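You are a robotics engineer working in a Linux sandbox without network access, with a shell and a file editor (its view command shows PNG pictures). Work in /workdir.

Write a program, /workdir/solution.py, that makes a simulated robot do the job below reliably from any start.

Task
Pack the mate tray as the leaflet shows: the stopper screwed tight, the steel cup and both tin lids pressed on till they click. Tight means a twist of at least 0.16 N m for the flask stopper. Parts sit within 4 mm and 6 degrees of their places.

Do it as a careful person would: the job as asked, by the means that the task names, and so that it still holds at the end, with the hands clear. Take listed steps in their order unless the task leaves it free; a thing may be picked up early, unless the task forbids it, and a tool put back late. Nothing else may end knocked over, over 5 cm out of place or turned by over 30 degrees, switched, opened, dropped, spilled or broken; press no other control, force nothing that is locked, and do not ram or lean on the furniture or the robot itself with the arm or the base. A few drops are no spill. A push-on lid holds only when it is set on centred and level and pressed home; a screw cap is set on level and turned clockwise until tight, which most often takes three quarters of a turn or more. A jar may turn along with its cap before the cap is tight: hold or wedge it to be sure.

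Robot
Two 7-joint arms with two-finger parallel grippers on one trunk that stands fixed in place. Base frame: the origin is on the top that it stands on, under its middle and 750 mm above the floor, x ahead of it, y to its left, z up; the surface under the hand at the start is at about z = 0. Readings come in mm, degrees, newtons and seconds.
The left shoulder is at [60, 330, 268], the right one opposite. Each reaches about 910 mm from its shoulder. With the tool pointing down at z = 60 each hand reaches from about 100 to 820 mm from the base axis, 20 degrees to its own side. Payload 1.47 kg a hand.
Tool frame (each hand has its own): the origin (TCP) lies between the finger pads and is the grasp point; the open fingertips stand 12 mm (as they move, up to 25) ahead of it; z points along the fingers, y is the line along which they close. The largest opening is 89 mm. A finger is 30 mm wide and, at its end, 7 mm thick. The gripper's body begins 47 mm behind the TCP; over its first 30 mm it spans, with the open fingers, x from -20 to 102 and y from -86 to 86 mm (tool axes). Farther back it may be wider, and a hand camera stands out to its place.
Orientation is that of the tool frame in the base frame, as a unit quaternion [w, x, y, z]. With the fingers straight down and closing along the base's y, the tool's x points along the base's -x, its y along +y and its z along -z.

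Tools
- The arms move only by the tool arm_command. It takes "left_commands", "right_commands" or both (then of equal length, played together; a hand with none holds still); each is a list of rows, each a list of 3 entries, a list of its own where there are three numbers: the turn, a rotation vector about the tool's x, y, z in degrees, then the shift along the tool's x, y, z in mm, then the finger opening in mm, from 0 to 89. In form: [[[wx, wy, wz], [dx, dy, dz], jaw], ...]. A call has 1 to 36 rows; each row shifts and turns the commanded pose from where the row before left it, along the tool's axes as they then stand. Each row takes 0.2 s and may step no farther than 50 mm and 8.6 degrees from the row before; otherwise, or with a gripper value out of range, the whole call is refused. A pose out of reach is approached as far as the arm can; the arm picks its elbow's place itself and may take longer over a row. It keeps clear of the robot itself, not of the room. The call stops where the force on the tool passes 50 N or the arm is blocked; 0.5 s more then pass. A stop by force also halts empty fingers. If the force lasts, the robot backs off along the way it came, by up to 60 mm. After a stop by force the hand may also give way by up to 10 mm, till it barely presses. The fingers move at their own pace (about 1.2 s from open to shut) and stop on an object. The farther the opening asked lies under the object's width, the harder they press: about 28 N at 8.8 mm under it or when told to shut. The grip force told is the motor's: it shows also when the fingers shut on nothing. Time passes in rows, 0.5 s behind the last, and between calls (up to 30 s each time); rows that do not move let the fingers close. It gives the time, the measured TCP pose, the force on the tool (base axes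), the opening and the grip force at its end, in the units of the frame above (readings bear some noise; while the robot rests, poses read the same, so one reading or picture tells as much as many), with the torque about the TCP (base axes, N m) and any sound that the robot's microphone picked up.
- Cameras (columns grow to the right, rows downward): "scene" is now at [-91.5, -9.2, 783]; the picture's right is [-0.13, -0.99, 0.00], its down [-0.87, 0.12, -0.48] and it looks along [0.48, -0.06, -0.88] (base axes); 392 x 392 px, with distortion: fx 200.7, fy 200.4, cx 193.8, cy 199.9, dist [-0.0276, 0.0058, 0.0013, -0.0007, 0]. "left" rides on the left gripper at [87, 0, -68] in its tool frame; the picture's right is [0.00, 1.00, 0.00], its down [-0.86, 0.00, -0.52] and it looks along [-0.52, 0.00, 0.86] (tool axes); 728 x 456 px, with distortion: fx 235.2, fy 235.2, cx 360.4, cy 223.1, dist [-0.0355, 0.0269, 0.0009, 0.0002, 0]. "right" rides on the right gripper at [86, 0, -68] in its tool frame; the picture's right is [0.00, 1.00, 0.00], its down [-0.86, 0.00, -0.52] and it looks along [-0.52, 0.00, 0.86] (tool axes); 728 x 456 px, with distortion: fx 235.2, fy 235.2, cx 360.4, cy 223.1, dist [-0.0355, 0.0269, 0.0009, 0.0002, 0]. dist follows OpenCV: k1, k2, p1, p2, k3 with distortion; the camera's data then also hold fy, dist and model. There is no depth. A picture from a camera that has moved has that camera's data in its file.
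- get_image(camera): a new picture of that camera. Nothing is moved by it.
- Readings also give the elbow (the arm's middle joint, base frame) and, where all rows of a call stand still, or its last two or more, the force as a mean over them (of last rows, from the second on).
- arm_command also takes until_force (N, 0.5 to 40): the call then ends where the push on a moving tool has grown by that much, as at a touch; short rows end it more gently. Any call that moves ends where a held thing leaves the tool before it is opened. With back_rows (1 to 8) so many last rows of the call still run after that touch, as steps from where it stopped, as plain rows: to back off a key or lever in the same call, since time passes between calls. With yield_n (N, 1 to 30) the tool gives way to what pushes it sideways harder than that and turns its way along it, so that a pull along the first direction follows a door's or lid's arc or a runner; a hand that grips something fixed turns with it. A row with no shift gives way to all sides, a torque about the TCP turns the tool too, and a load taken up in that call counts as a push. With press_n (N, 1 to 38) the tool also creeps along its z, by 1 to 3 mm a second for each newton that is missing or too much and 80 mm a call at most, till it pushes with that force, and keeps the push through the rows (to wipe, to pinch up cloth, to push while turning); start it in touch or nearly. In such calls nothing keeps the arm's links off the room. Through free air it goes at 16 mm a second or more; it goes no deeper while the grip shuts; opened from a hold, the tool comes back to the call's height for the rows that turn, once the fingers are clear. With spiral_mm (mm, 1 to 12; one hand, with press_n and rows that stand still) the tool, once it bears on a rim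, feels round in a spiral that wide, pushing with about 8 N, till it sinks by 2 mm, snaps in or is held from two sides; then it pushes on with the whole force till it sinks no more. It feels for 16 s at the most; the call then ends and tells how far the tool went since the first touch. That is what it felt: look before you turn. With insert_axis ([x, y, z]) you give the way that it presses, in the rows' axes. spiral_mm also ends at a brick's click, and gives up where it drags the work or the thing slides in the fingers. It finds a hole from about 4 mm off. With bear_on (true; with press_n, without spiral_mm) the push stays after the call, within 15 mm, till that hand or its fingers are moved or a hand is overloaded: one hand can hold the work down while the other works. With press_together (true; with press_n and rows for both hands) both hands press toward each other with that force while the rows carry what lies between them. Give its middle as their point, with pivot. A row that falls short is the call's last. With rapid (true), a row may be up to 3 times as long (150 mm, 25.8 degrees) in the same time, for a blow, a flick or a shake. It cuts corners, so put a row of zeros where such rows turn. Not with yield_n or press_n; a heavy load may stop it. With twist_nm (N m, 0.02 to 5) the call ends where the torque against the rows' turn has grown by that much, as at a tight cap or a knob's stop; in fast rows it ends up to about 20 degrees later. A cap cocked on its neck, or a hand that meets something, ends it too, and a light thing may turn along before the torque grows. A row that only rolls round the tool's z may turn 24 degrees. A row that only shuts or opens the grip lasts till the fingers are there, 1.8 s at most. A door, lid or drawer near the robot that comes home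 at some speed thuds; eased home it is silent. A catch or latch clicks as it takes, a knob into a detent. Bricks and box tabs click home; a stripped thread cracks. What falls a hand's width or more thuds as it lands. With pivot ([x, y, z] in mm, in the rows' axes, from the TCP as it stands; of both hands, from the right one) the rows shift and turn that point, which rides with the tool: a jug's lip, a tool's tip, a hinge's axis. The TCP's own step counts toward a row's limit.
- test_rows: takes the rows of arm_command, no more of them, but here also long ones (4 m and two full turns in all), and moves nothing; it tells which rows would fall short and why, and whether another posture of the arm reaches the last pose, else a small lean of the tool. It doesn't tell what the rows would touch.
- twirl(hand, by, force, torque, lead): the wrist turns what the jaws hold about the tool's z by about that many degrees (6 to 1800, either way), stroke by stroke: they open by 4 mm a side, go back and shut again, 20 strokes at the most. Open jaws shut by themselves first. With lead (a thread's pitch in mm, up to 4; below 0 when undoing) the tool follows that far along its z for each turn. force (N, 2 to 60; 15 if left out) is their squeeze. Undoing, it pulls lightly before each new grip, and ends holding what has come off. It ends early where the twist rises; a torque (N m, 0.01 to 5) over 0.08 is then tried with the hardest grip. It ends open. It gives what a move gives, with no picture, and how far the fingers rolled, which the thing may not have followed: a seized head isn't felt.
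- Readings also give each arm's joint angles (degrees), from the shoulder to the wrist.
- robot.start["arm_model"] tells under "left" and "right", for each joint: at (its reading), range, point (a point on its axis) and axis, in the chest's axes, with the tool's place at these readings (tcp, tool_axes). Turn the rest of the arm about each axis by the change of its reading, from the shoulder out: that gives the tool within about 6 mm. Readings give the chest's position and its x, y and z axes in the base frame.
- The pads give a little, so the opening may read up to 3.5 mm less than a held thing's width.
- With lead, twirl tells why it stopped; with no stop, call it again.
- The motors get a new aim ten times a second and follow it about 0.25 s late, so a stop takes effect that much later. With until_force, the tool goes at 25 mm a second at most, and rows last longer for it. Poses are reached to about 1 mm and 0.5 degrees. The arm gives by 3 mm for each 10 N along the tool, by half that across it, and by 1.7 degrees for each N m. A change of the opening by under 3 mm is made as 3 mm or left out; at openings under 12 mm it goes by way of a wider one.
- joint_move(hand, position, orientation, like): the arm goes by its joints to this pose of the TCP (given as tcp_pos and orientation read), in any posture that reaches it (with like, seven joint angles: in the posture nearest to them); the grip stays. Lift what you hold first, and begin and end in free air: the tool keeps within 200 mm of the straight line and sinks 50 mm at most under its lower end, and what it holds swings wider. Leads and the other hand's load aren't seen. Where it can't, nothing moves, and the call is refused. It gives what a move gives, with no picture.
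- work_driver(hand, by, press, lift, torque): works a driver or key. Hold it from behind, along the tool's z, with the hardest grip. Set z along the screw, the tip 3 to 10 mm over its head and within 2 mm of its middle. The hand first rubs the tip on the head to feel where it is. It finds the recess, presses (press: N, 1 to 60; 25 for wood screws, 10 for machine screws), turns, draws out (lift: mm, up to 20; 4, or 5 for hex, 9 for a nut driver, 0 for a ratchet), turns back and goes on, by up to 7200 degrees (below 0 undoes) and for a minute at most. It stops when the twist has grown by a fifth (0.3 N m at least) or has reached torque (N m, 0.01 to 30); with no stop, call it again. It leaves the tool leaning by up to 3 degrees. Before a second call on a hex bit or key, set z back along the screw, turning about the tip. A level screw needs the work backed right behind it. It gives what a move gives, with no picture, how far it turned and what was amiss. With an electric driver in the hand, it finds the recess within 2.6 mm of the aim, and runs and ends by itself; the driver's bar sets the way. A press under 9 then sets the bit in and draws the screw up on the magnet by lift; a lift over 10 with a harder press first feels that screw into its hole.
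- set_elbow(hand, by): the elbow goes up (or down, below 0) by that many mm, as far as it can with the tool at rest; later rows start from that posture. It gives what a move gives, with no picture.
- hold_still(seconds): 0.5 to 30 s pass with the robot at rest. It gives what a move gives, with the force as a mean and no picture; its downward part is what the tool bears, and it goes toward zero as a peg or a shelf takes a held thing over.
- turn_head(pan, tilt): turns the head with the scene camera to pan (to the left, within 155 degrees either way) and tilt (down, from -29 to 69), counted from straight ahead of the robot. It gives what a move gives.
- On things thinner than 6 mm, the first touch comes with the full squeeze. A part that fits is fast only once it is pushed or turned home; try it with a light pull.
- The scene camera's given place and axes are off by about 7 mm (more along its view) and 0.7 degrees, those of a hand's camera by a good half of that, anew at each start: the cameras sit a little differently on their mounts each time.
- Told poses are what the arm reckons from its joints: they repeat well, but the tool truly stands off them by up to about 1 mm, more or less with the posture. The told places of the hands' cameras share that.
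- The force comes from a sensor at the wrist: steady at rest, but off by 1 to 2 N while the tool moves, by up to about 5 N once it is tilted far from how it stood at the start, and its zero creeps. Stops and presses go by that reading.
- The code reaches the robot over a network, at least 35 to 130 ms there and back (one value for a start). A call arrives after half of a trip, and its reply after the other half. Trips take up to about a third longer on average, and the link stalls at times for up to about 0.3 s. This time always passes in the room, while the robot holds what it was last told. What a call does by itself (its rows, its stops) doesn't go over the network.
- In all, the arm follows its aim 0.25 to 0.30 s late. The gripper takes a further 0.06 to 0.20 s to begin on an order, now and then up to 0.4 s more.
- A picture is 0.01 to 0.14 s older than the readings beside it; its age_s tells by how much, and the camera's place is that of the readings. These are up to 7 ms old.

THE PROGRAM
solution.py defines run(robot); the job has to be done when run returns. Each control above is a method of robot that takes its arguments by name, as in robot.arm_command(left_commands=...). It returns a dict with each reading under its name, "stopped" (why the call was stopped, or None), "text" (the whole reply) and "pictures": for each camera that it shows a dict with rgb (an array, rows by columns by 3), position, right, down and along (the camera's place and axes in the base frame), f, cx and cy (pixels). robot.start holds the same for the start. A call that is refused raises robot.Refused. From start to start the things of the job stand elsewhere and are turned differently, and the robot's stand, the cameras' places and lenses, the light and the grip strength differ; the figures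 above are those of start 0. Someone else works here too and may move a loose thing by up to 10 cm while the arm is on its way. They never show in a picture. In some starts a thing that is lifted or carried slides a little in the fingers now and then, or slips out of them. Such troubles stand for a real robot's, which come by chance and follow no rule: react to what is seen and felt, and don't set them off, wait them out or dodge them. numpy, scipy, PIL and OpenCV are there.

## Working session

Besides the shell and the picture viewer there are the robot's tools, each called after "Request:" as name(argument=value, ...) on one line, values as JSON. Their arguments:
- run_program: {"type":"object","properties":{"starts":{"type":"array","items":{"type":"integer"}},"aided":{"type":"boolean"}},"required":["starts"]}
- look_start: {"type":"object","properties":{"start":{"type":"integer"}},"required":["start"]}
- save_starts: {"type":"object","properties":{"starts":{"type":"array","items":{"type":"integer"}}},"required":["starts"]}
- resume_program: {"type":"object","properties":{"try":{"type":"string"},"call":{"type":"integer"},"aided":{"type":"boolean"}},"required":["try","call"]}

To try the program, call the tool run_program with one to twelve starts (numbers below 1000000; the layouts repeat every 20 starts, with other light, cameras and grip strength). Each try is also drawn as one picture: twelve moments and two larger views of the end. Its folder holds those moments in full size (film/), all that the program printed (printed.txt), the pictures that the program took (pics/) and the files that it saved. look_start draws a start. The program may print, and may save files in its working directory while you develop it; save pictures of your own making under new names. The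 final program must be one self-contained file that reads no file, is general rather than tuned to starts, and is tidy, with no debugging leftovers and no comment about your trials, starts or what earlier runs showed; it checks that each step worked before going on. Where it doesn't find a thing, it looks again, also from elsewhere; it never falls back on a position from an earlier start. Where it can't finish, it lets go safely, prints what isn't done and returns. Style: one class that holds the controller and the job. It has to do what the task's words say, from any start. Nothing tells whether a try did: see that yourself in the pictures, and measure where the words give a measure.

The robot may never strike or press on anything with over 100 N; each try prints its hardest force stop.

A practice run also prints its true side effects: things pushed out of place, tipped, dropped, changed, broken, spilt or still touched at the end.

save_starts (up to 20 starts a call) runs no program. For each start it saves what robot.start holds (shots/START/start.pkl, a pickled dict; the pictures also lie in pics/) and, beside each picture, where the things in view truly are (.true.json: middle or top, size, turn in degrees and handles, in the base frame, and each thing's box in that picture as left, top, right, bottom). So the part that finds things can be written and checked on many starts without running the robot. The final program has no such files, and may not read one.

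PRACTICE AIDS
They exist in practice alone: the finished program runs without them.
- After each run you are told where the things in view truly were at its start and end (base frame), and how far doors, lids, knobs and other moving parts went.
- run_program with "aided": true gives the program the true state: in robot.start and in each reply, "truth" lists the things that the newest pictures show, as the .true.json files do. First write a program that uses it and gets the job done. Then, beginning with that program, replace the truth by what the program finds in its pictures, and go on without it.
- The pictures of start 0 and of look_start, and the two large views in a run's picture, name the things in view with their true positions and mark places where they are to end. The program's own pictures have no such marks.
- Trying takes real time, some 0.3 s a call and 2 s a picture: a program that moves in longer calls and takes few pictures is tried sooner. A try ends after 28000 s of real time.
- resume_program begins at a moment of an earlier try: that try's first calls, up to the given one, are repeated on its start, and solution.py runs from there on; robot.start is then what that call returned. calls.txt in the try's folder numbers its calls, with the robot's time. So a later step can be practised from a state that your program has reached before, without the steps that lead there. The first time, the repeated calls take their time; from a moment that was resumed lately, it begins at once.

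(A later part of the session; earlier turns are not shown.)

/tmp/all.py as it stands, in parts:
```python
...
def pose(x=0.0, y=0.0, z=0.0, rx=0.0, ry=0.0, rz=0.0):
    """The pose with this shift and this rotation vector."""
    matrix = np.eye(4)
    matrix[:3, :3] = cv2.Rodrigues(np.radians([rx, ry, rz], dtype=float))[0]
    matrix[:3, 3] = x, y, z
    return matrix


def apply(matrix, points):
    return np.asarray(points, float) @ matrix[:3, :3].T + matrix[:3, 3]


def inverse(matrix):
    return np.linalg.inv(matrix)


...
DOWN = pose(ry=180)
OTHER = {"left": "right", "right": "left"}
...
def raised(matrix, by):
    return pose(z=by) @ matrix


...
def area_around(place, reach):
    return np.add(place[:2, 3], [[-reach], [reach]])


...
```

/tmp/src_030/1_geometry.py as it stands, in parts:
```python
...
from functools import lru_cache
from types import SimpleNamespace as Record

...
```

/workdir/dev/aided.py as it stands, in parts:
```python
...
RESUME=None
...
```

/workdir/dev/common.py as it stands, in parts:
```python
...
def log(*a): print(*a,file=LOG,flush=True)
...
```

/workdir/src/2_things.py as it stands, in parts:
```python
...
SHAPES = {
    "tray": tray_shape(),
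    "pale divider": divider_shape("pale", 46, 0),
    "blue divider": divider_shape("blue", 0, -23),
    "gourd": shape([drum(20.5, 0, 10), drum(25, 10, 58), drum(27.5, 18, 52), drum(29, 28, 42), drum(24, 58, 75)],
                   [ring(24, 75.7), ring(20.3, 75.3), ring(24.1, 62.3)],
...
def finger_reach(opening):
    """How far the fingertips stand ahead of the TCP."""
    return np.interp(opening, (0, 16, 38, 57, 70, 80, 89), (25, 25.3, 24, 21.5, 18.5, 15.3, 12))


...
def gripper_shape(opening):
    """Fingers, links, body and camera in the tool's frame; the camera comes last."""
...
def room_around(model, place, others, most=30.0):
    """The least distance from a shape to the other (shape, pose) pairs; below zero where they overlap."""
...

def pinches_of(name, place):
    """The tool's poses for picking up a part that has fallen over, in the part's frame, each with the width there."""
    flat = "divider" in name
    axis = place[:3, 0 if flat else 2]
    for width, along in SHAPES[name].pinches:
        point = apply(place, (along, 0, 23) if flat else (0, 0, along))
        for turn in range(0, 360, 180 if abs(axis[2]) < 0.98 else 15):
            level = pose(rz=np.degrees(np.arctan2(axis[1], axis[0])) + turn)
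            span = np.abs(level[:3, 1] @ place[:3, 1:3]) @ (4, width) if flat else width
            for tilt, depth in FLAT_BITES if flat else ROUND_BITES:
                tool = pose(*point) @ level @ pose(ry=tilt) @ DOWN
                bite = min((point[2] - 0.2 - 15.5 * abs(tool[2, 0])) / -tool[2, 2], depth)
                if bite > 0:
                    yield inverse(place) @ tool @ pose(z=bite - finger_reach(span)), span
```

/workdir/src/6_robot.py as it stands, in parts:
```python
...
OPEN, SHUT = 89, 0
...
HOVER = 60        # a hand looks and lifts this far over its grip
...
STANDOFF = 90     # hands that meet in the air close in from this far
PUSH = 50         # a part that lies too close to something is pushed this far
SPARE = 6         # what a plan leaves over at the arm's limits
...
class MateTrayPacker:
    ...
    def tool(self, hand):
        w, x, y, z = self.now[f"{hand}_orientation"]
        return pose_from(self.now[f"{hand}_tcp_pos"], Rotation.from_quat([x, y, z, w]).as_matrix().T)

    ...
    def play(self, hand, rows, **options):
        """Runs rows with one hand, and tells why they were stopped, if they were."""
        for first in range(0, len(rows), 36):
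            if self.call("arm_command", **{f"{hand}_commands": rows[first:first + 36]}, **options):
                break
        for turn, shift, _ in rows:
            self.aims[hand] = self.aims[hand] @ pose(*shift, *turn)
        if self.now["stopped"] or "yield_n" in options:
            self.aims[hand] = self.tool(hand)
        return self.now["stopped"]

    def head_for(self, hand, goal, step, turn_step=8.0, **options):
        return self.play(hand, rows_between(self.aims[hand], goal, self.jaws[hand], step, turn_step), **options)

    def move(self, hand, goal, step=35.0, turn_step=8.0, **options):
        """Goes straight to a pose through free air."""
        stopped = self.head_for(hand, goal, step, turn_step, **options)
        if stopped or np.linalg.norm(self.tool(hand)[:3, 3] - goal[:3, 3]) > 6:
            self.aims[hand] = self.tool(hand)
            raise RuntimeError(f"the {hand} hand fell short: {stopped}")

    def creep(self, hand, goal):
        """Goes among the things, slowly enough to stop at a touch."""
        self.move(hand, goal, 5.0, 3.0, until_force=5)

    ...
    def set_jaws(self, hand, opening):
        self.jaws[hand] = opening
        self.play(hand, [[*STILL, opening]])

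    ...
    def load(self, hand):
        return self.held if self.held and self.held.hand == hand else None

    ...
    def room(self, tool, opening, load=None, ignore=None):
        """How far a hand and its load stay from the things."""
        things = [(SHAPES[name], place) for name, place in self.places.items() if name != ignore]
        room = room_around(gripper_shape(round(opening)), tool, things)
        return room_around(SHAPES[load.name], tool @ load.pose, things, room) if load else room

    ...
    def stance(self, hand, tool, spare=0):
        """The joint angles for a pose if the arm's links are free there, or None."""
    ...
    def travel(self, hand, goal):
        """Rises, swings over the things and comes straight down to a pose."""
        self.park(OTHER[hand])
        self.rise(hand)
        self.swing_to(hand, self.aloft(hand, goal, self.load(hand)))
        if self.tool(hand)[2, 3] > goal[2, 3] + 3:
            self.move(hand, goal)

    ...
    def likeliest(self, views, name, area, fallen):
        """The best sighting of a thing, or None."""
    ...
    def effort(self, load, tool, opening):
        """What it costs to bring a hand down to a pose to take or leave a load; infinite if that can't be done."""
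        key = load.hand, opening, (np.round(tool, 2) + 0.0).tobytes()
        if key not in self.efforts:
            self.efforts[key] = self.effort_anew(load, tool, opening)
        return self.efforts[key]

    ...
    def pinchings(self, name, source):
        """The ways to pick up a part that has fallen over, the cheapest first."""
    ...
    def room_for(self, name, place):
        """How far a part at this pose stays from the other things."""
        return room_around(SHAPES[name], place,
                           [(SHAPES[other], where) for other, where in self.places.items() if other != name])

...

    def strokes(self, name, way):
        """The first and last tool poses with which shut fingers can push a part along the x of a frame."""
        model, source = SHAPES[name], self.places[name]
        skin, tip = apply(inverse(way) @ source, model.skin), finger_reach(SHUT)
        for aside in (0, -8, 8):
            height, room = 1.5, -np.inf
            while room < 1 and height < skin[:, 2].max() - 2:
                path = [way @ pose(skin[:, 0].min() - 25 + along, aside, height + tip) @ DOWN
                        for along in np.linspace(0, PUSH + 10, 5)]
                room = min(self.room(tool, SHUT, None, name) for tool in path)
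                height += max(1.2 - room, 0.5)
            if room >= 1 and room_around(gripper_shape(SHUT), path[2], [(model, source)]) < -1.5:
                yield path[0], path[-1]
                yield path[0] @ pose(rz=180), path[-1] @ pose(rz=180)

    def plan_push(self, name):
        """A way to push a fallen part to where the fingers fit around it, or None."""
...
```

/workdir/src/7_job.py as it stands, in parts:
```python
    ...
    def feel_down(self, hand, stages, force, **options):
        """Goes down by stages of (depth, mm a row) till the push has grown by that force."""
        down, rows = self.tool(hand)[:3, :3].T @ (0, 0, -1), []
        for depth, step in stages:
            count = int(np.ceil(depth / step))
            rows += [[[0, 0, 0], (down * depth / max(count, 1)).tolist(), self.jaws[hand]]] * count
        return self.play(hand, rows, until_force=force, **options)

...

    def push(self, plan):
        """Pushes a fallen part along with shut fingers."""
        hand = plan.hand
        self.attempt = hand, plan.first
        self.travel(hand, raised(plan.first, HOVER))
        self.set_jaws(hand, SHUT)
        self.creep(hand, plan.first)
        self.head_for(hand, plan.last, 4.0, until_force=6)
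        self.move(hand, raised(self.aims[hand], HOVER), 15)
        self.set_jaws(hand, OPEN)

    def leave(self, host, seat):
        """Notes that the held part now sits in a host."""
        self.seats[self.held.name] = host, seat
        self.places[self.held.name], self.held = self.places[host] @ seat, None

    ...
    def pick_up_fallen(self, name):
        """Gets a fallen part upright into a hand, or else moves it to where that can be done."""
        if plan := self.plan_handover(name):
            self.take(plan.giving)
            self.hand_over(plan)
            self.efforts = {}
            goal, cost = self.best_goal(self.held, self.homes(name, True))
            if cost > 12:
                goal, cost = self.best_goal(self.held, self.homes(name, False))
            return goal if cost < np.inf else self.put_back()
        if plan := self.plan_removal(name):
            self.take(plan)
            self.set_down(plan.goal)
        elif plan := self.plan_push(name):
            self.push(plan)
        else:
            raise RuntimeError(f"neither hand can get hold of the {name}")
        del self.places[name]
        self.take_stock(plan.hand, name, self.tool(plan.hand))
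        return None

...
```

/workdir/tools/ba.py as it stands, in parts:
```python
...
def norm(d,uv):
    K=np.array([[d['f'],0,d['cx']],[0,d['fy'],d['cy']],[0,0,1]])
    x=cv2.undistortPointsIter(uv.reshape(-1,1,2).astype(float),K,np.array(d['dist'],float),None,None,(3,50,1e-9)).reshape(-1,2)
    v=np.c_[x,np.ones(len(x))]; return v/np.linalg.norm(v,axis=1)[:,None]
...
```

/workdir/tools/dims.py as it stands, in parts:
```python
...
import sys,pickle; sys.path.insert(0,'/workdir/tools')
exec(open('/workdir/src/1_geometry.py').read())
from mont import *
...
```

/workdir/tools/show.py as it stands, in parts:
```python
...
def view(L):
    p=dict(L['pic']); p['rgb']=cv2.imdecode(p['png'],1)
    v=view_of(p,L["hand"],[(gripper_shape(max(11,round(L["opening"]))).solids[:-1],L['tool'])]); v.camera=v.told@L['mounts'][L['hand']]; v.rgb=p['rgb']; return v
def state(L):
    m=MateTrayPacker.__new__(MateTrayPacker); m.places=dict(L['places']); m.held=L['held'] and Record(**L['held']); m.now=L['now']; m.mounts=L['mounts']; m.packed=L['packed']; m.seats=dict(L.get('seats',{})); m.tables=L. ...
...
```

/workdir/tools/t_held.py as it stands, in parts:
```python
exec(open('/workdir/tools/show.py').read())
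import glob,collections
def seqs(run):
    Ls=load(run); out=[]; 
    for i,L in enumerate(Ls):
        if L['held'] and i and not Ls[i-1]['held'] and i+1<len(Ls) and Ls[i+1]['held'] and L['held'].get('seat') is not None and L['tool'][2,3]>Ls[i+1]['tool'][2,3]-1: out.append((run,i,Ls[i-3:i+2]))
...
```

```bash
cd /workdir && cat tools/build.py dev/aided.py dev/common.py; echo ------; cat tools/t_rescue.py; echo -----; cat tools/par.sh tools/res.sh tools/mkfall.py; ls runs | tail -30
```

```text
import sys,glob
files=sorted(glob.glob('/workdir/src/[0-9]*.py'))
code=''.join(open(f).read() for f in files)
if len(sys.argv)>1: code+='\n\n'+open('/workdir/dev/'+sys.argv[1]+'.py').read()
for a in sys.argv[2:]: code=code.replace('\n'+a.split('=')[0]+'=','\n'+a+' #',1)
open('/workdir/solution.py','w').write(code); print(len(code.splitlines()),'lines')
exec(open('/workdir/dev/common.py').read())
BACK={v:k for k,v in NAMES.items()}
class Dev(MateTrayPacker):
    def vs(s,name,T):
        t=s.robot.truth.get(BACK.get(name,name))
        if not t: return None
        if t['tilt']>3: return np.round(apply(T,SHAPES[name].middle)-t['centre'],1).tolist(),'tilt %.0f/%.0f'%(lean_of(T),t['tilt'])
        P=poses([t])[name]; return np.round(T[:3,3]-P[:3,3],1).tolist(),round(wrap(yaw_of(T)-yaw_of(P),SHAPES[name].repeat or 1e-9))
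    def look(s,hand):
        v=super().look(hand); p=dict(s.robot.pics.pop()); p['png']=cv2.imencode('.png',p.pop('rgb'))[1]
        pickle.dump(dict(pic=p,hand=hand,tool=s.tool(hand),opening=s.now[hand+'_opening'],places=dict(s.places),seats=dict(s.seats),tables=dict(s.tables),held=s.held and dict(vars(s.held)),mounts=dict(s.mounts),truth=dict(s.robot.truth),step=s.step,packed=list(s.packed),now={k:v for k,v in s.now.items() if k not in('pictures','text','truth')}),s.looks); s.looks.flush(); s.nl+=1
        return v
    def measure(s,views,name,*a):
        r=super().measure(views,name,*a)
        log('  measure',name,'look',s.nl-1,'moved',six(inverse(s.places[name])@r[0]),'seen %d share %.2f'%r[1:],'vs truth',s.vs(name,r[0])); return r
    def sightings(s,views,name,area,fallen):
        r=list(super().sightings(views,name,area,fallen))
        if s.step!='survey': log('  find',name,'fallen' if fallen else 'standing','look',s.nl-1,[('%.2f %.2f'%(e.colours,e.edges),s.vs(name,e.place)) for e in r])
        return r
    def measure_held(s,view):
        old=s.held.pose; r=super().measure_held(view); P=pose(z=12)
        log('  held',s.held.name,'look',s.nl-1,'moved',six(inverse(P)@s.held.pose@inverse(old)@P),r,'vs truth',s.vs(s.held.name,s.tool(s.held.hand)@s.held.pose)); return r
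    def find(s,views,name,*a,**k):
        r=super().find(views,name,*a,**k)
        if s.step!='survey': log('  find result',name,r,r and s.vs(name,s.places[name]))
        return r
    def push(s,plan):
        log('  NUDGE',plan.hand,np.round(plan.first[:3,3]),np.round(plan.last[:3,3])); super().push(plan)
    def hand_over(s,plan):
        log('  HANDOVER cost %.1f'%plan.cost,six(plan.place)); super().hand_over(plan)
    def sink(s,home,depth):
        r=super().sink(home,depth); log('  short by %.1f'%(s.tool(s.held.hand)[2,3]-home[2,3]),s.held.name,r,s.now[s.held.hand+'_ft_torque']); return r
    def take(s,plan):
        log('  PLAN',plan.name,plan.hand,'cost %.1f'%plan.cost,'lean %.0f'%lean_of(s.places[plan.name]@inverse(plan.pose)@DOWN),'grip %.0f'%lean_of(plan.pose@DOWN),np.round(s.places[plan.name][:3,3])); super().take(plan)
        if plan.name in s.drops: s.drop(plan,s.drops.pop(plan.name))
    def drop(s,plan,how):
        hand,name=plan.hand,plan.name; rnd=np.random.default_rng(int(abs(s.robot.start['right_tcp_pos'][0])*10)+len(name)+SEED)
        if how=='any': how=rnd.choice(['lift','carry'])
        if how=='lift': s.move(hand,raised(s.aims[hand],rnd.uniform(0,25))@pose(*rnd.normal(0,2,2),0,*rnd.normal(0,4,2)))
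        elif how=='carry':
            s.rise(hand); a=s.angles(hand); b=angles_for(s.arms[hand],s.aloft(hand,plan.goal@inverse(plan.pose),s.held)); u=rnd.uniform(0,.8)
            s.swing_to(hand,posture(s.arms[hand],a+u*(b-a))[0]@pose(0,0,0,*rnd.normal(0,5,2)))
        else:
            spot=s.free_spots(name)[0]; s.travel(hand,raised(spot,how[0]+130)@pose(rz=yaw_of(s.scene()[name]))@inverse(plan.pose)); s.move(hand,s.aims[hand]@pose(rx=how[1],ry=how[2]))
            g=s.aims[hand]
            while apply(g@s.held.pose,SHAPES[name].skin)[:,2].min()>how[0] and s.room(raised(g,-10),89,s.held)>25: g=raised(g,-10)
            s.move(hand,g)
        log('DROP',name,how); s.play(hand,[[*STILL,min(s.held.width+12,89)]]); s.call('hold_still',seconds=2.0); raise RuntimeError('test drop')
    def touch_top(s,h,n):
        r=super().touch_top(h,n); log('  top of',n,'%.1f'%r); return r
    def report(s,t): log('TROUBLE',s.step,t); ONLY or print(s.step,':',str(t)[:90])
    def keep(s,tag):
        log('KEEP',tag,'call',s.robot.n); s.states[tag]=pickle.dumps({k:v for k,v in vars(s).items() if k in('places','mounts','jaws','held','packed','arms','aims','seats','tables','calibrated','attempt','failures','clicked')}); pickle.dump(s.states,open('states.pkl','wb'))
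    def pack(s,name):
        if name in s.packed or ONLY and name not in ONLY: return True
        if STOP and list(STEPS).index(name)>list(STEPS).index(STOP): raise Exception('stop')
        s.step=name; log('==',name,s.now['time_s']); s.keep(name); r=super().pack(name)
        if ONLY: log('RESULT',name,r); print(name,r)
        if ONLY and not r:
            try: s.get_clear()
            except RuntimeError: pass
            if s.held: return False
        return r or bool(ONLY)
    def recover(s,name):
        s.keep('recover%d'%s.robot.n); super().recover(name)
    def survey(s):
        if RESUME:
            vars(s).update(pickle.loads(pickle.load(open('/workdir/runs/%s/states.pkl'%RESUME[0],'rb'))[RESUME[1]]))
            if RESUME[1].startswith('recover'): s.step=[n for n in STEPS if n not in s.packed and (not ONLY or n in ONLY)][0]; s.recover(s.step)
            return
        r=super().survey(); log({h:six(T) for h,T in s.mounts.items()}); log({n:(s.vs(n,s.places[n]),round(float(r[n][1]),2)) for n in r})
RESUME=None
STOP=None
ONLY=None
SEED=0
DROPS={}
def run(robot):
    robot.start.setdefault('arm_model',pickle.load(open('/workdir/shots/0/start.pkl','rb'))['arm_model'])
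    d=Dev(Spy(robot)); d.looks=open('looks.pkl','wb'); d.nl=0; d.states={}; d.step='survey'; d.robot.handled=lambda: d.held and d.held.name; d.robot.hand=lambda: d.held.hand; d.drops=dict(DROPS)
    try: d.run()
    except Exception as e:
        import traceback; log(traceback.format_exc()); print('ERR',d.step,repr(e))
    import resource; log('END packed',len(d.packed),'cpu %.0f'%time.process_time(),'MB',resource.getrusage(0).ru_maxrss//1024)
import pickle,time,os,json
NAMES={'mate tray':'tray','small gourd':'gourd','small yerba tin':'yerba tin','small sugar tin':'sugar tin','small flask':'flask','steel straw':'straw','straw brush':'brush','yerba tin lid':'yerba lid','sugar tin lid':'sugar lid','flask stopper':'stopper','steel cup':'cup','drilled block':'block','divider stand':'stand','cracker box':'carton'}
def poses(things):
    out={}
    for t in things:
        T=pose(*t['centre'][:2],t['foot_top_z'][0],0,0,t['yaw']); n=NAMES.get(t['name'],t['name'])
        out[n]=T@pose(0,1) if n=='straw' else T
    return out
LOG=open('log.txt','w')
def log(*a): print(*a,file=LOG,flush=True)
def six(T): return np.round(np.r_[T[:3,3],turn_of(T)],1).tolist()
class Spy:
    def __init__(s,robot): s.r=robot; s.start=robot.start; s.Refused=robot.Refused; s.n=0; s.truth={}; s.pics=[]; s.inhand=None; s.note(robot.start)
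    def note(s,r):
        if 'left_orientation' in r: s.last=r
        for t in r.get('truth') or []:
            o=s.truth.get(t['name']); n=NAMES.get(t['name'],t['name'])
            if o and n!=s.handled() and (np.abs(np.subtract(o['centre'],t['centre'])).max()>4 or abs(o['tilt']-t['tilt'])>4): log('  SHIFT',n,o['centre'],o['yaw'],'->',t['centre'],t['yaw'],'tilt',t['tilt'])
            s.truth[t['name']]=t
            if n==s.handled():
                h=s.hand(); w,x,y,z=s.last[h+'_orientation']; loc=Rotation.from_quat([x,y,z,w]).inv().apply(np.subtract(t['centre'],s.last[h+'_tcp_pos']))
                if s.inhand and s.inhand[:2]==(n,h) and np.abs(loc-s.inhand[2]).max()>2.5: log('  SLIDE',n,np.round(loc-s.inhand[2],1),'tilt',t['tilt'],'call',s.n)
                if not s.inhand or s.inhand[:2]!=(n,h) or np.abs(loc-s.inhand[2]).max()>2.5: s.inhand=n,h,loc
        if not s.handled(): s.inhand=None
    def handled(s): return None
    def __getattr__(s,k):
        def f(**a):
            s.n+=1
            try: r=getattr(s.r,k)(**a)
            except s.r.Refused as e: log('   #%d'%s.n,k,'REFUSED',e); raise
            s.note(r)
            if k=='get_image': s.pics.append(r['pictures'][a['camera']]); return r
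            h=a.get('hand') or ('left' if 'left_commands' in a else 'right')
            if k not in('hold_still','test_rows'):
                o={x:v for x,v in a.items() if 'commands' not in x and x not in('position','orientation','like','hand')}
                extra={x:v for x,v in r.items() if x not in s.start and x not in('pictures','text','truth') and 'allow' not in x and 'stopped' not in x and 'mean' not in x and 'stops so' not in x}
                log('   #%d %.1f'%(s.n,r['time_s']),k[:5],h[0],len(a.get(h+'_commands',[])) or '',o or '',r[h+'_tcp_pos'],'F',r[h+'_ft_force'],'Tz',r[h+'_ft_torque'][2],'o',r[h+'_opening'],(r['stopped'] or '').split(';')[0].replace('the force on the tool changed by as much as was asked','touch'),extra or '', np.round(r[h+'_joint angles']).astype(int).tolist() if k=='joint_move' else '')
            return r
        return f
------
exec(open('/workdir/tools/fall.py').read())
D=pickle.load(open('runs/fall.pkl','rb')); part=int(sys.argv[1]); pat=sys.argv[2:]
for k,(key,d) in enumerate(D.items()):
    if part>=0 and k%2!=part or pat and not any(p in key or p in d['name'] for p in pat) or d['truth']['tilt']<8: continue
    name=d['name']; L=d['looks'][-1]; m=state(L); m.held=None; m.places.pop(name,None); m.seats.pop(name,None); V=[view(x) for x in d['looks']]
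    b=m.likeliest(V,name,area_around(d['looks'][0]['tool'],230),True)
    if not b or b.edges<.3: print(key,'not found'); continue
    m.places[name]=b.place; out=[]
    for f in ('plan_packing','plan_relay','plan_handover','plan_removal','plan_push'):
        t=time.time(); p=getattr(m,f)(name,b.place) if f=='plan_packing' else getattr(m,f)(name)
        out.append('%s %s %.0fs'%(f[5:],'%.1f'%p.cost if p else '-',time.time()-t))
        if p and f=='plan_push': out.append(str((np.round(p.first[:3,3]).tolist(),np.round(p.last[:3,3]).tolist())))
    print(key,name,'tilt',d['truth']['tilt'],' | '.join(out),flush=True)
-----
#!/bin/bash
s=$1; shift; export OMP_NUM_THREADS=1 OPENBLAS_NUM_THREADS=1; python $s 0 "$@" > /tmp/o0 2>&1 & python $s 1 "$@" > /tmp/o1 2>&1; wait; cat /tmp/o0 /tmp/o1
#!/bin/bash
# res.sh runprefix : drop-test summary
for r in /workdir/runs/$1*; do echo "### $(basename $r)"; grep -aE "^DROP|^RESULT|TROUBLE|find result|HANDOVER|NUDGE|PLAN|^END|Error" $r/log.txt | grep -av "test drop" | sed 's/TROUBLE [a-z]* *[a-z]* the/! /; s/, /,/g; s/find result/f/; s/; the commanded pose.*//; s/^ *//' | cut -c1-${W:-120}; done
# collects (views, state, truth) of close looks at fallen parts into runs/fall.pkl
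exec(open('/workdir/tools/fall.py').read())
import re,os
D=pickle.load(open('runs/fall.pkl','rb')) if os.path.exists('runs/fall.pkl') else {}
for r in sorted(sum((glob.glob('/workdir/runs/%s*'%p) for p in sys.argv[1:]),[])):
    run=r.split('/')[-1]; Ls=load(run); done=set()
    for n,i in re.findall(r'find ([a-z ]+) fallen look (\d+)',open(r+'/log.txt').read()):
        i=int(i); t=Ls[i]['truth'].get(BACK.get(n,n)); three=Ls[i-2:i+1]
        if not t or len({L['hand'] for L in three})>1 or max(gap_between(L['tool'],three[0]['tool']) for L in three)>170: continue
        key=n,tuple(np.round(np.array(t['centre'])/8)),round(t['tilt']/10)
        if key in done or np.linalg.norm(three[0]['tool'][:2,3]-t['centre'][:2])>230: continue
        done.add(key); D['%s/%d'%(run[:3]+run[9:],i)+n[0]]=dict(name=n,looks=three,truth=t)
pickle.dump(D,open('runs/fall.pkl','wb')); print(len(D))
026_start65
026_start66
026_start67
026_start68
026_start69
026_start70
026_start71
027_start60
028_start61
029_start62
029_start63
029_start64
029_start65
029_start66
029_start67
029_start68
029_start69
029_start70
029_start71
029_start72
029_start73
030_start80
030_start81
030_start82
030_start83
col.pkl
fall.pkl
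held.pkl
mount0.pkl
set.pkl
```

```bash
cd /workdir && cat tools/fall.py; cat > tools/t_why.py <<'EOF'
exec(open('/workdir/tools/fall.py').read())
D=pickle.load(open('runs/fall.pkl','rb'))
key=[k for k in D if sys.argv[1] in k][0]; d=D[key]
name=d['name']; L=d['looks'][-1]; m=state(L); m.held=None; m.places.pop(name,None); m.seats.pop(name,None); V=[view(x) for x in d['looks']]
b=m.likeliest(V,name,area_around(d['looks'][0]['tool'],230),True); m.places[name]=src=b.place
print(np.round(src,2)); print('in stand frame'); print(np.round(inverse(m.places['stand'])@src,2))
print({n:round(room_around(SHAPES[name],src,[(SHAPES[n],p)]),1) for n,p in m.places.items() if n!=name and room_around(SHAPES[name],src,[(SHAPES[n],p)])<30})
for pinch,w in pinches_of(name,src):
    t=src@pinch; g=gripper_shape(round(w+16))
    print(np.round(pinch[:3,3]),'w %.0f'%w,'low %.1f'%apply(t,g.skin)[:,2].min(),'room %.1f'%m.room(t,w+16,None,name),{n:round(room_around(g,t,[(SHAPES[n],p)]),1) for n,p in m.places.items() if n!=name and room_around(g,t,[(SHAPES[n],p)])<3},[m.stance(h,t,6) is not None for h in OTHER])
x,y,_=src[:3,0 if 'divider' in name else 2]
for turn in (0,180,90,270):
    way=pose(*apply(src,SHAPES[name].middle)[:2],rz=np.degrees(np.arctan2(y,x))+turn)
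    half,goal=(pose(*way[:3,0]*PUSH*s)@src for s in (.5,1))
    print(turn,np.round(way[:2,0],2),m.room_for(name,src),m.room_for(name,half),m.room_for(name,goal),len(m.pinchings(name,goal)),len(list(m.strokes(name,way))))
EOF
python tools/t_why.py 03082/22; python -c "
import pickle;print(list(pickle.load(open('runs/fall.pkl','rb'))))"
```

```text
exec(open('/workdir/tools/show.py').read())
BACK={v:k for k,v in NAMES.items()}
def crops(run,name,idx,half=80,k=2,places=None):
    Ls=load(run); ims=[]
    for i in idx:
        L=Ls[i]; t=Ls[idx[-1]]['truth'][BACK.get(name,name)]; v=view(L)
        uv=project(v.lens,v.camera,np.array([t['centre']]))[0]
        x,y=int(np.clip(uv[0],half,728-half)),int(np.clip(uv[1],half,456-half))
        im=draw(v,places,[name],k) if places else cv2.resize(v.rgb[...,::-1],None,fx=k,fy=k,interpolation=cv2.INTER_CUBIC)
        ims.append(lab(im[(y-half)*k:(y+half)*k,(x-half)*k:(x+half)*k],'%s %d'%(run[-2:],i)))
    return ims
[[-1.2000e-01 -4.0000e-01 -9.1000e-01  3.3718e+02]
 [-9.9000e-01  5.0000e-02  1.1000e-01  2.2485e+02]
 [-0.0000e+00  9.1000e-01 -4.0000e-01  2.0130e+01]
 [ 0.0000e+00  0.0000e+00  0.0000e+00  1.0000e+00]]
in stand frame
[[  1.     0.    -0.   -14.25]
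 [ -0.    -0.4   -0.91 -27.05]
 [ -0.     0.91  -0.4   20.13]
 [  0.     0.     0.     1.  ]]
{'stand': np.float64(-0.0), 'cup': np.float64(14.1)}
[-51.  11.  18.] w 44 low 2.6 room -2.6 {'stand': np.float64(-2.6)} [True, True]
[-51.  11.  18.] w 44 low 2.6 room -2.6 {'stand': np.float64(-2.6)} [True, True]
[-51.  17.  16.] w 44 low 8.3 room -1.0 {'stand': np.float64(-1.0)} [True, True]
[-51.  11.  18.] w 44 low 2.6 room -2.6 {'stand': np.float64(-2.6)} [True, True]
[-51.  11.  18.] w 44 low 2.6 room -2.6 {'stand': np.float64(-2.6)} [True, True]
[-51.  17.  16.] w 44 low 8.3 room -1.0 {'stand': np.float64(-1.0)} [True, True]
[-40.  11.  18.] w 44 low 2.6 room -6.4 {'stand': np.float64(-6.4)} [True, True]
[-40.  11.  18.] w 44 low 2.6 room -6.4 {'stand': np.float64(-6.4)} [True, True]
[-40.  17.  16.] w 44 low 8.3 room -1.0 {'stand': np.float64(-1.0)} [True, True]
[-40.  11.  18.] w 44 low 2.6 room -6.4 {'stand': np.float64(-6.4)} [True, True]
[-40.  11.  18.] w 44 low 2.6 room -6.4 {'stand': np.float64(-6.4)} [True, True]
[-40.  17.  16.] w 44 low 8.3 room -1.0 {'stand': np.float64(-1.0)} [True, True]
[40. 12. 18.] w 44 low 2.6 room -5.3 {'stand': np.float64(-5.3)} [True, True]
[40. 12. 18.] w 44 low 2.6 room -5.3 {'stand': np.float64(-5.3)} [True, True]
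[40. 17. 16.] w 44 low 8.2 room -1.0 {'stand': np.float64(-1.0)} [True, True]
[40. 12. 18.] w 44 low 2.6 room -5.3 {'stand': np.float64(-5.3)} [True, True]
[40. 12. 18.] w 44 low 2.6 room -5.3 {'stand': np.float64(-5.3)} [True, True]
[40. 17. 16.] w 44 low 8.2 room -1.0 {'stand': np.float64(-1.0)} [True, True]
[51. 12. 18.] w 44 low 2.6 room -5.3 {'stand': np.float64(-5.3)} [True, True]
[51. 12. 18.] w 44 low 2.6 room -5.3 {'stand': np.float64(-5.3)} [True, True]
[51. 17. 16.] w 44 low 8.2 room -1.0 {'stand': np.float64(-1.0)} [True, True]
[51. 12. 18.] w 44 low 2.6 room -5.3 {'stand': np.float64(-5.3)} [True, True]
[51. 12. 18.] w 44 low 2.6 room -5.3 {'stand': np.float64(-5.3)} [True, True]
[51. 17. 16.] w 44 low 8.2 room -1.0 {'stand': np.float64(-1.0)} [True, True]
0 [-0.12 -0.99] -0.04412100823226339 -0.02266991582025568 0.012941586763691504 12 0
180 [0.12 0.99] -0.04412100823226339 -10.344375205137474 -16.621726501393635 0 4
90 [ 0.99 -0.12] -0.04412100823226339 -1.9977016916819643 -2.758157407726278 0 0
270 [-0.99  0.12] -0.04412100823226339 15.085269050620209 26.505781343068637 30 4
['02962/48y', '02962/73y', '02964/31b', '02968/43s', '02970/51b', '02970/140s', '03080/22p', '03080/65f', '03080/65s', '03080/77b', '03081/22p', '03081/70s', '03081/76s', '03081/101s', '03082/22p', '03082/160s', '03082/218b', '03083/22p', '03083/160s', '03083/177s', '03083/192b']
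```

```bash
cd /workdir && cp -r src /tmp/src_030b && python - <<'EOF'
import re
p='src/6_robot.py'; s=open(p).read()
a=s.index('    def strokes(self, name, way):')
s=s[:a]+'''    def plan_drag(self, name):
        """A way to drag a fallen part with shut fingertips to where the fingers fit around it, or None."""
        source, plans = self.places[name], []
        skin, middle = apply(source, SHAPES[name].skin), apply(source, SHAPES[name].middle)
        top = skin[np.linalg.norm(skin[:, :2] - middle[:2], axis=1) < 15, 2].max()
        frames = [pose(*middle[:2], top, rz=heading_of(name, source) + turn) for turn in range(0, 360, 45)]
        for way in frames:
            shifts = [pose(*way[:3, 0] * DRAG * share) for share in (0.3, 0.6, 1)]
            rooms = [self.room_for(name, shift @ source) for shift in shifts]
            if min(rooms) < min(self.room_for(name, source), 0) - 1.5 or not self.pinchings(name, shifts[-1] @ source):
                continue
            for touch in (raised(each @ DOWN, finger_reach(SHUT)) for each in frames[::2]):
                for hand in OTHER:
                    plan = Record(name=name, hand=hand, pose=inverse(touch) @ source, touch=touch, shift=shifts[-1])
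                    plan.cost = sum(self.effort(plan, shift @ touch, SHUT) for shift in (pose(), *shifts)) - rooms[-1]
                    plans.append(plan)
        return min((plan for plan in plans if plan.cost < np.inf), key=lambda plan: plan.cost, default=None)
'''
s=s.replace("PUSH = 50         # a part that lies too close to something is pushed this far","DRAG = 45         # a part that lies too close to something is dragged this far")
open(p,'w').write(s)
p='src/2_things.py'; s=open(p).read()
s=s.replace('''def pinches_of(name, place):''','''def heading_of(name, place):
    """The direction in which a fallen part lies."""
    x, y, _ = place[:3, 0 if "divider" in name else 2]
    return np.degrees(np.arctan2(y, x))


def pinches_of(name, place):''')
s=s.replace('''    axis = place[:3, 0 if flat else 2]
''','')
s=s.replace('''180 if abs(axis[2]) < 0.98 else 15):
            level = pose(rz=np.degrees(np.arctan2(axis[1], axis[0])) + turn)''','''180 if flat or abs(place[2, 2]) < 0.98 else 15):
            level = pose(rz=heading_of(name, place) + turn)''')
open(p,'w').write(s)
p='src/7_job.py'; s=open(p).read()
a=s.index('    def push(self, plan):'); b=s.index('    def leave(self')
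s=s[:a]+'''    def drag(self, plan):
        """Sets the shut fingertips on a fallen part and drags it along."""
        hand = plan.hand
        self.attempt = hand, plan.touch
        self.travel(hand, raised(plan.touch, HOVER))
        self.set_jaws(hand, SHUT)
        self.creep(hand, raised(plan.touch, 15))
        self.feel_down(hand, [(25, 1.5)], 3)
        self.head_for(hand, plan.shift @ self.aims[hand], 3.0, press_n=5)
        self.move(hand, raised(self.tool(hand), HOVER), 15)
        self.set_jaws(hand, OPEN)

'''+s[b:]
s=s.replace('''        elif plan := self.plan_push(name):
            self.push(plan)''','''        elif plan := self.plan_drag(name):
            self.drag(plan)''')
s=s.replace('''if self.now["stopped"] or "yield_n" in options:''','XX')
open(p,'w').write(s)
p='src/6_robot.py'; s=open(p).read()
s=s.replace('''if self.now["stopped"] or "yield_n" in options:''','''if self.now["stopped"] or "yield_n" in options or "press_n" in options:''')
open(p,'w').write(s)
p='dev/aided.py'; s=open(p).read()
s=s.replace('''    def push(s,plan):
        log('  NUDGE',plan.hand,np.round(plan.first[:3,3]),np.round(plan.last[:3,3])); super().push(plan)''','''    def drag(s,plan):
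        log('  NUDGE',plan.hand,np.round(plan.touch[:3,3]),np.round(plan.shift[:3,3])); super().drag(plan)''')
open(p,'w').write(s)
p='tools/t_rescue.py'; s=open(p).read()
s=s.replace('plan_push','plan_drag').replace('p.first','p.touch').replace('p.last','p.shift')
open(p,'w').write(s)
EOF
head -20 tools/show.py | cut -c1-200; bash tools/par.sh tools/t_rescue.py; grep -a KEEP runs/030_start82/log.txt | head -4; grep -a KEEP runs/030_start81/log.txt | head -4;  grep -a KEEP runs/030_start83/log.txt | head -4; grep -a KEEP runs/030_start80/log.txt | head -4
```

```text
exec(open('/workdir/tools/base.py').read())
def load(run):
    f=open(f'/workdir/runs/{run}/looks.pkl','rb'); out=[]
    while True:
        try: o=pickle.load(f)
        except Exception: return out
        out+=o if isinstance(o,list) else [o]
def view(L):
    p=dict(L['pic']); p['rgb']=cv2.imdecode(p['png'],1)
    v=view_of(p,L["hand"],[(gripper_shape(max(11,round(L["opening"]))).solids[:-1],L['tool'])]); v.camera=v.told@L['mounts'][L['hand']]; v.rgb=p['rgb']; return v
def state(L):
    m=MateTrayPacker.__new__(MateTrayPacker); m.places=dict(L['places']); m.held=L['held'] and Record(**L['held']); m.now=L['now']; m.mounts=L['mounts']; m.packed=L['packed']; m.seats=dict(L.get('seat
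def draw(v,places,names,k=3,crop=None):
    im=cv2.resize(v.rgb[...,::-1].copy(),None,fx=k,fy=k,interpolation=cv2.INTER_CUBIC); U=[]
    for i,n in enumerate(names):
        E=edges_seen(v,n,places); uv=project(v.lens,v.camera,E[:,:3])*k+(k-1)/2; U.append(uv)
        for u,w in uv: cv2.circle(im,(int(u*16),int(w*16)),12,[(0,255,255),(255,0,255),(0,255,0)][i%3],-1,cv2.LINE_AA,4)
    if crop: x0,y0,x1,y1=crop; im=im[y0*k:y1*k,x0*k:x1*k]
    return im
03080/22p pale divider tilt 68 packing - 0s | relay - 0s | handover 6.4 1s | removal 3.3 1s | drag -5.0 15s | ([185.0, 141.0, 57.0], [-45.0, -5.0, 0.0])
03081/22p pale divider tilt 90 packing - 0s | relay - 0s | handover - 1s | removal - 0s | drag 8.2 9s | ([266.0, -36.0, 74.0], [14.0, -43.0, 0.0])
03081/76s sugar tin tilt 90 packing 11.2 0s | relay 9.2 8s | handover 1.3 1s | removal 0.7 3s | drag -27.3 29s | ([427.0, 118.0, 82.0], [6.0, -45.0, 0.0])
03082/22p pale divider tilt 114 packing - 0s | relay - 0s | handover - 1s | removal - 0s | drag -22.0 4s | ([316.0, 227.0, 43.0], [-36.0, -28.0, 0.0])
03082/218b brush tilt 90 packing - 0s | relay - 0s | handover - 2s | removal 6.9 1s | drag 19.6 8s | ([276.0, -328.0, 39.0], [1.0, 45.0, 0.0])
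03083/160s not found
02970/140s straw tilt 90 packing - 0s | relay - 0s | handover 3.2 3s | removal 0.9 1s | drag -17.1 9s | ([465.0, -271.0, 31.0], [-39.0, -23.0, 0.0])
03080/65f flask tilt 90 packing - 0s | relay - 27s | handover 0.8 3s | removal 0.7 1s | drag -27.3 35s | ([500.0, 298.0, 82.0], [15.0, 43.0, 0.0])
03082/160s sugar tin tilt 90 packing - 0s | relay - 16s | handover 1.4 1s | removal 0.7 1s | drag -27.3 10s | ([223.0, 127.0, 82.0], [4.0, 45.0, 0.0])
03083/22p pale divider tilt 90 packing - 0s | relay - 0s | handover - 0s | removal - 0s | drag 15.7 4s | ([248.0, 30.0, 46.0], [-19.0, -41.0, 0.0])
03083/177s sugar tin tilt 90 packing - 0s | relay - 18s | handover 3.7 1s | removal 2.4 0s | drag -27.3 6s | ([339.0, 287.0, 82.0], [42.0, -16.0, 0.0])
KEEP pale divider call 55
KEEP recover84 call 84
KEEP recover186 call 186
KEEP recover288 call 288
KEEP pale divider call 53
KEEP recover78 call 78
KEEP recover162 call 162
KEEP recover182 call 182
KEEP pale divider call 54
KEEP recover82 call 82
KEEP recover184 call 184
KEEP recover285 call 285
KEEP pale divider call 53
KEEP recover81 call 81
KEEP recover165 call 165
KEEP recover191 call 191
```

```bash
cd /workdir && python - <<'EOF'
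p='src/6_robot.py'; s=open(p).read()
a=s.index('    def plan_drag(self, name):')
s=s[:a]+'''    def plan_drag(self, name):
        """A way to drag a fallen part with shut fingertips to where the fingers fit around it, or None."""
        source, plans = self.places[name], []
        skin, middle = apply(source, SHAPES[name].skin), apply(source, SHAPES[name].middle)
        top = skin[np.linalg.norm(skin[:, :2] - middle[:2], axis=1) < 15, 2].max() + finger_reach(SHUT)
        touches = [pose(*middle[:2], top, rz=heading_of(name, source) + turn) @ DOWN for turn in range(0, 360, 45)]
        paths = [[pose(*touch[:3, 0] * along) for along in np.linspace(0, DRAG, 4)] for touch in touches]
        for path in sorted(paths, key=lambda each: -self.room_for(name, each[-1] @ source)):
            rooms = [self.room_for(name, shift @ source) for shift in path]
            if not plans and min(rooms) > min(rooms[0], 0) - 1.5 and self.pinchings(name, path[-1] @ source):
                for touch, hand in product(touches[::2], OTHER):
                    plan = Record(name=name, hand=hand, pose=inverse(touch) @ source, touch=touch, shift=path[-1])
                    plan.cost = sum(self.effort(plan, shift @ touch, SHUT) for shift in path)
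                    plans += [plan] if plan.cost < np.inf else []
        return min(plans, key=lambda plan: plan.cost, default=None)
'''
open(p,'w').write(s)
p='src/1_geometry.py'; s=open(p).read()
s=s.replace("from types import","from itertools import product\nfrom types import")
open(p,'w').write(s)
p='dev/aided.py'; s=open(p).read()
s=s.replace('''            vars(s).update(pickle.loads(pickle.load(open('/workdir/runs/%s/states.pkl'%RESUME[0],'rb'))[RESUME[1]]))
            if RESUME[1].startswith''','''            import glob
            C=[(t,pickle.loads(b)) for f in glob.glob('/workdir/runs/%s*/states.pkl'%RESUME) for t,b in pickle.load(open(f,'rb')).items()]
            tag,st=min(C,key=lambda c: sum(np.abs(c[1]['aims'][h]-s.tool(h)).max() for h in OTHER)+abs(c[1].get('t',s.now['time_s'])-s.now['time_s'])+(sum(np.abs(c[1]['arms'][h].base-s.arms[h].base).max() for h in OTHER)>1)*0); log('RESUME',tag); vars(s).update(st)
            if tag.startswith''')
s=s.replace("log('KEEP',tag,'call',s.robot.n);","log('KEEP',tag,'call',s.robot.n); s.t=s.now['time_s'];").replace("if k in('places',","if k in('t','places',")
open(p,'w').write(s)
EOF
python tools/build.py aided "RESUME='030'" "ONLY=['pale divider']"
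```

```text
1962 lines
```

Request:
resume_program(try="runs/030_start82", call=84, aided=true)

```text
start 82: the program ran to its end; ended at 767 s after 264 calls; force stops 0; side effects: none; picture: runs/031_start82/film.png
truly, at the start (base frame, mm): mate tray middle [348.0, -82.0, 22.0], turned -91.0 degrees; pale divider middle [343.0, 210.0, 29.0], turned -97.0 degrees; blue divider middle [383.0, 205.0, 29.0], turned -97.0 degrees; small gourd middle [486.0, 78.0, 38.0], turned -116.0 degrees; small yerba tin middle [465.0, -233.0, 44.0], turned 1.0 degrees; small sugar tin middle [184.0, -148.0, 44.0], turned -102.0 degrees; small flask middle [383.0, 81.0, 76.0], turned -75.0 degrees; steel straw middle [354.0, -282.0, 86.0], turned -73.0 degrees; straw brush middle [371.0, -333.0, 70.0], turned -73.0 degrees; yerba tin lid middle [223.0, -289.0, 14.0], turned 174.0 degrees; sugar tin lid middle [483.0, -468.0, 14.0], turned 80.0 degrees; flask stopper middle [202.0, -7.0, 14.0], turned -60.0 degrees; steel cup middle [337.0, 334.0, 18.0], turned -112.0 degrees; drilled block middle [363.0, -307.0, 20.0], turned -73.0 degrees; leaflet middle [638.0, -86.0, 133.0], turned -90.0 degrees; divider stand middle [363.0, 207.0, 9.0], turned -97.0 degrees
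truly, at the end (base frame, mm): mate tray middle [348.0, -82.0, 22.0], turned -91.0 degrees; pale divider middle [348.0, -66.0, 31.0], turned 89.0 degrees; blue divider middle [384.0, 204.0, 29.0], turned -97.0 degrees; small gourd middle [486.0, 78.0, 38.0], turned -116.0 degrees; small yerba tin middle [465.0, -233.0, 44.0], turned 1.0 degrees; small sugar tin middle [184.0, -148.0, 44.0], turned -102.0 degrees; small flask middle [383.0, 81.0, 76.0], turned -75.0 degrees; steel straw middle [354.0, -282.0, 86.0], turned -73.0 degrees; straw brush middle [371.0, -333.0, 70.0], turned -73.0 degrees; yerba tin lid middle [223.0, -289.0, 14.0], turned 174.0 degrees; sugar tin lid middle [483.0, -468.0, 14.0], turned 80.0 degrees; flask stopper middle [202.0, -7.0, 14.0], turned -60.0 degrees; steel cup middle [337.0, 334.0, 18.0], turned -112.0 degrees
pale divider True
Not packed: blue divider, gourd, sugar tin, yerba tin, sugar lid, yerba lid, flask, stopper, cup, brush, straw.
```

```bash
cd /workdir && bash tools/res.sh 031; grep -a -A16 NUDGE runs/031_start82/log.txt | grep -av "find " | cut -c1-170 | head -40; grep -aE "short by|held|SLIDE" runs/031_start82/log.txt | cut -c1-170
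```

```text
### 031_start82
f pale divider True ([-1.4,-0.0,0.2],'tilt 114/114')
NUDGE left [317. 227.  43.] [-36. -28.  -0.]
f pale divider True ([-1.0,0.4,0.2],'tilt 114/113')
NUDGE left [316. 226.  43.] [-36. -28.  -0.]
f pale divider True ([-1.0,-0.1,0.0],'tilt 113/112')
NUDGE left [315. 225.  43.] [-35. -28.  -0.]
f pale divider True ([-1.0,0.0,0.8],'tilt 112/112')
NUDGE left [314. 224.  43.] [-35. -28.  -0.]
f pale divider True ([-0.3,-0.3,0.6],'tilt 98/98')
TROUBLE pale divider neither hand can fetch the pale divider
NUDGE right [311. 220.  34.] [-45.   5.  -0.]
f pale divider True ([-0.6,-0.3,-0.0],'tilt 89/90')
NUDGE right [307. 221.  29.] [-45.   5.  -0.]
f pale divider True ([-1.4,0.2,0.5],'tilt 91/90')
PLAN pale divider left cost 1.4 lean 0 grip 91 [289. 224.   3.]
HANDOVER cost 3.0 [354.7,19.8,286.0,0.6,69.5,-165.8]
RESULT pale divider True
END packed 1 cpu 84 MB 222
  NUDGE left [317. 227.  43.] [-36. -28.  -0.]
   #25 241.8 joint l   [317.1, 227.5, 224.5] F [-0.1, -0.1, 0.3] Tz 0.0 o 88.9   [23, -40, -1, 151, -1, 68, -75]
   #26 243.2 arm_c l 4  [316.4, 227.3, 103.4] F [-0.3, -0.1, 0.3] Tz -0.01 o 88.9   
   #27 245.2 arm_c l 1  [316.7, 227.4, 103.3] F [-0.1, -0.1, 0.7] Tz -0.02 o 0.0   
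   #28 247.8 arm_c l 10 {'until_force': 5} [316.3, 227.1, 57.9] F [-0.4, -0.3, 0.3] Tz -0.01 o 0.0   
   #29 251.4 arm_c l 17 {'until_force': 3} [317.2, 226.9, 39.1] F [-0.4, 0.0, 1.0] Tz -0.01 o 0.0 stopped in row 15 (left hand): touch  
   #30 255.2 arm_c l 16 {'press_n': 5} [280.8, 200.2, 24.3] F [-0.1, 0.1, 0.6] Tz -0.02 o 0.0   
   #31 256.6 arm_c l 4  [280.9, 199.7, 85.1] F [-0.1, -0.1, 0.5] Tz -0.02 o 0.0   
   #32 258.6 arm_c l 1  [281.2, 199.7, 84.5] F [-0.2, 0.0, 0.2] Tz -0.01 o 88.9   
   #33 260.2 arm_c l 5  [281.3, 199.5, 225.0] F [-0.1, 0.1, 0.1] Tz -0.01 o 88.9   
   #34 262.3 joint l   [281.3, 199.6, 225.1] F [-0.2, -0.1, 0.4] Tz -0.01 o 88.9   [30, -44, 1, 154, 0, 70, 0]
   #37 266.7 joint l   [281.3, 200.1, 224.5] F [-0.3, 0.1, 0.1] Tz -0.01 o 88.9   [32, -44, -1, 154, -1, 70, -120]
   #40 273.4 joint l   [282.0, 200.2, 224.5] F [-0.1, 0.1, 0.4] Tz -0.01 o 88.9   [27, -44, 3, 154, 2, 70, 118]
   #43 280.9 joint l   [316.6, 227.0, 225.3] F [0.1, -0.1, 0.4] Tz -0.01 o 88.9   [22, -40, 0, 151, 0, 68, 0]
   #46 285.3 joint l   [316.4, 226.8, 225.1] F [0.2, -0.1, 0.5] Tz -0.01 o 88.9   [22, -40, 0, 151, 0, 68, -120]
   #49 292.0 joint l   [316.5, 226.6, 225.2] F [0.0, 0.0, 0.3] Tz -0.01 o 88.9   [20, -40, 1, 151, 1, 68, 119]
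--
  NUDGE left [316. 226.  43.] [-36. -28.  -0.]
   #52 305.3 joint l   [316.5, 226.4, 224.6] F [0.0, 0.1, 0.3] Tz -0.01 o 88.9   [23, -40, -1, 152, 0, 68, -75]
   #53 306.7 arm_c l 4  [316.1, 226.8, 102.6] F [-0.2, 0.2, 0.2] Tz 0.0 o 88.9   
   #54 308.9 arm_c l 1  [315.8, 226.9, 103.2] F [-0.1, 0.0, 0.4] Tz -0.01 o 0.0   
   #55 311.6 arm_c l 10 {'until_force': 5} [316.4, 226.6, 58.0] F [0.1, -0.1, 0.6] Tz 0.0 o 0.0   
   #56 315.1 arm_c l 17 {'until_force': 3} [316.4, 226.7, 39.1] F [-0.2, 0.0, 0.5] Tz -0.01 o 0.0 stopped in row 15 (left hand): touch  
   #57 318.6 arm_c l 15 {'press_n': 5} [281.1, 199.4, 26.2] F [0.1, -0.1, 0.5] Tz 0.0 o 0.0   
   #58 320.1 arm_c l 4  [281.2, 199.9, 86.7] F [0.2, -0.2, 0.1] Tz -0.01 o 0.0   
   #59 322.3 arm_c l 1  [281.3, 199.9, 86.4] F [0.2, -0.1, 0.1] Tz 0.0 o 88.9   
   #60 323.8 arm_c l 4  [281.3, 200.0, 225.3] F [-0.1, 0.1, 0.6] Tz -0.02 o 88.9   
   #61 326.0 joint l   [281.7, 200.5, 224.8] F [0.0, 0.0, 0.3] Tz 0.0 o 88.9   [30, -44, 1, 154, 0, 70, 0]
   #64 330.3 joint l   [281.7, 200.1, 224.4] F [0.0, 0.2, 0.3] Tz -0.01 o 88.9   [32, -44, -2, 154, -1, 70, -119]
   #67 337.0 joint l   [282.0, 200.1, 224.4] F [0.1, -0.1, 0.3] Tz 0.0 o 88.9   [28, -44, 2, 154, 2, 70, 118]
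   #70 344.5 joint l   [315.3, 225.6, 224.8] F [-0.1, 0.0, 0.5] Tz -0.01 o 88.9   [22, -40, 0, 152, 0, 68, 0]
   #73 348.8 joint l   [315.1, 225.4, 224.5] F [0.1, -0.1, 0.5] Tz -0.01 o 88.9   [22, -40, 0, 152, 0, 68, -120]
   #76 355.6 joint l   [315.4, 225.4, 225.1] F [0.0, 0.1, 0.2] Tz -0.01 o 88.9   [21, -40, 1, 152, 1, 68, 119]
--
  NUDGE left [315. 225.  43.] [-35. -28.  -0.]
   #79 368.6 joint l   [315.4, 225.3, 224.6] F [0.3, -0.1, 0.5] Tz -0.01 o 88.9   [23, -40, -1, 152, 0, 68, -74]
   #80 370.0 arm_c l 4  [315.1, 225.4, 102.4] F [0.4, -0.4, 0.4] Tz -0.01 o 88.9   
   #81 372.0 arm_c l 1  [315.2, 225.4, 103.2] F [0.0, -0.4, 0.3] Tz -0.02 o 0.0   
   #82 374.6 arm_c l 10 {'until_force': 5} [315.3, 225.0, 57.9] F [0.2, -0.1, 0.5] Tz -0.01 o 0.0   
   #83 378.1 arm_c l 17 {'until_force': 3} [315.2, 225.0, 38.7] F [-0.1, -0.3, 0.6] Tz -0.02 o 0.0 stopped in row 15 (left hand): touch  
  SLIDE pale divider [-0.7  0.7  6.8] tilt 0 call 245
  held pale divider look 51 moved [0.1, 0.4, 0.0, 0.1, 0.0, -0.2] True vs truth ([-0.2, 1.5, 6.9], 1)
  held pale divider look 52 moved [0.0, -0.1, -0.0, -0.1, -0.0, -0.0] True vs truth ([-0.1, 1.6, 6.6], 1)
  short by 7.0 pale divider True [0.05, -0.12, 0.0]
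```

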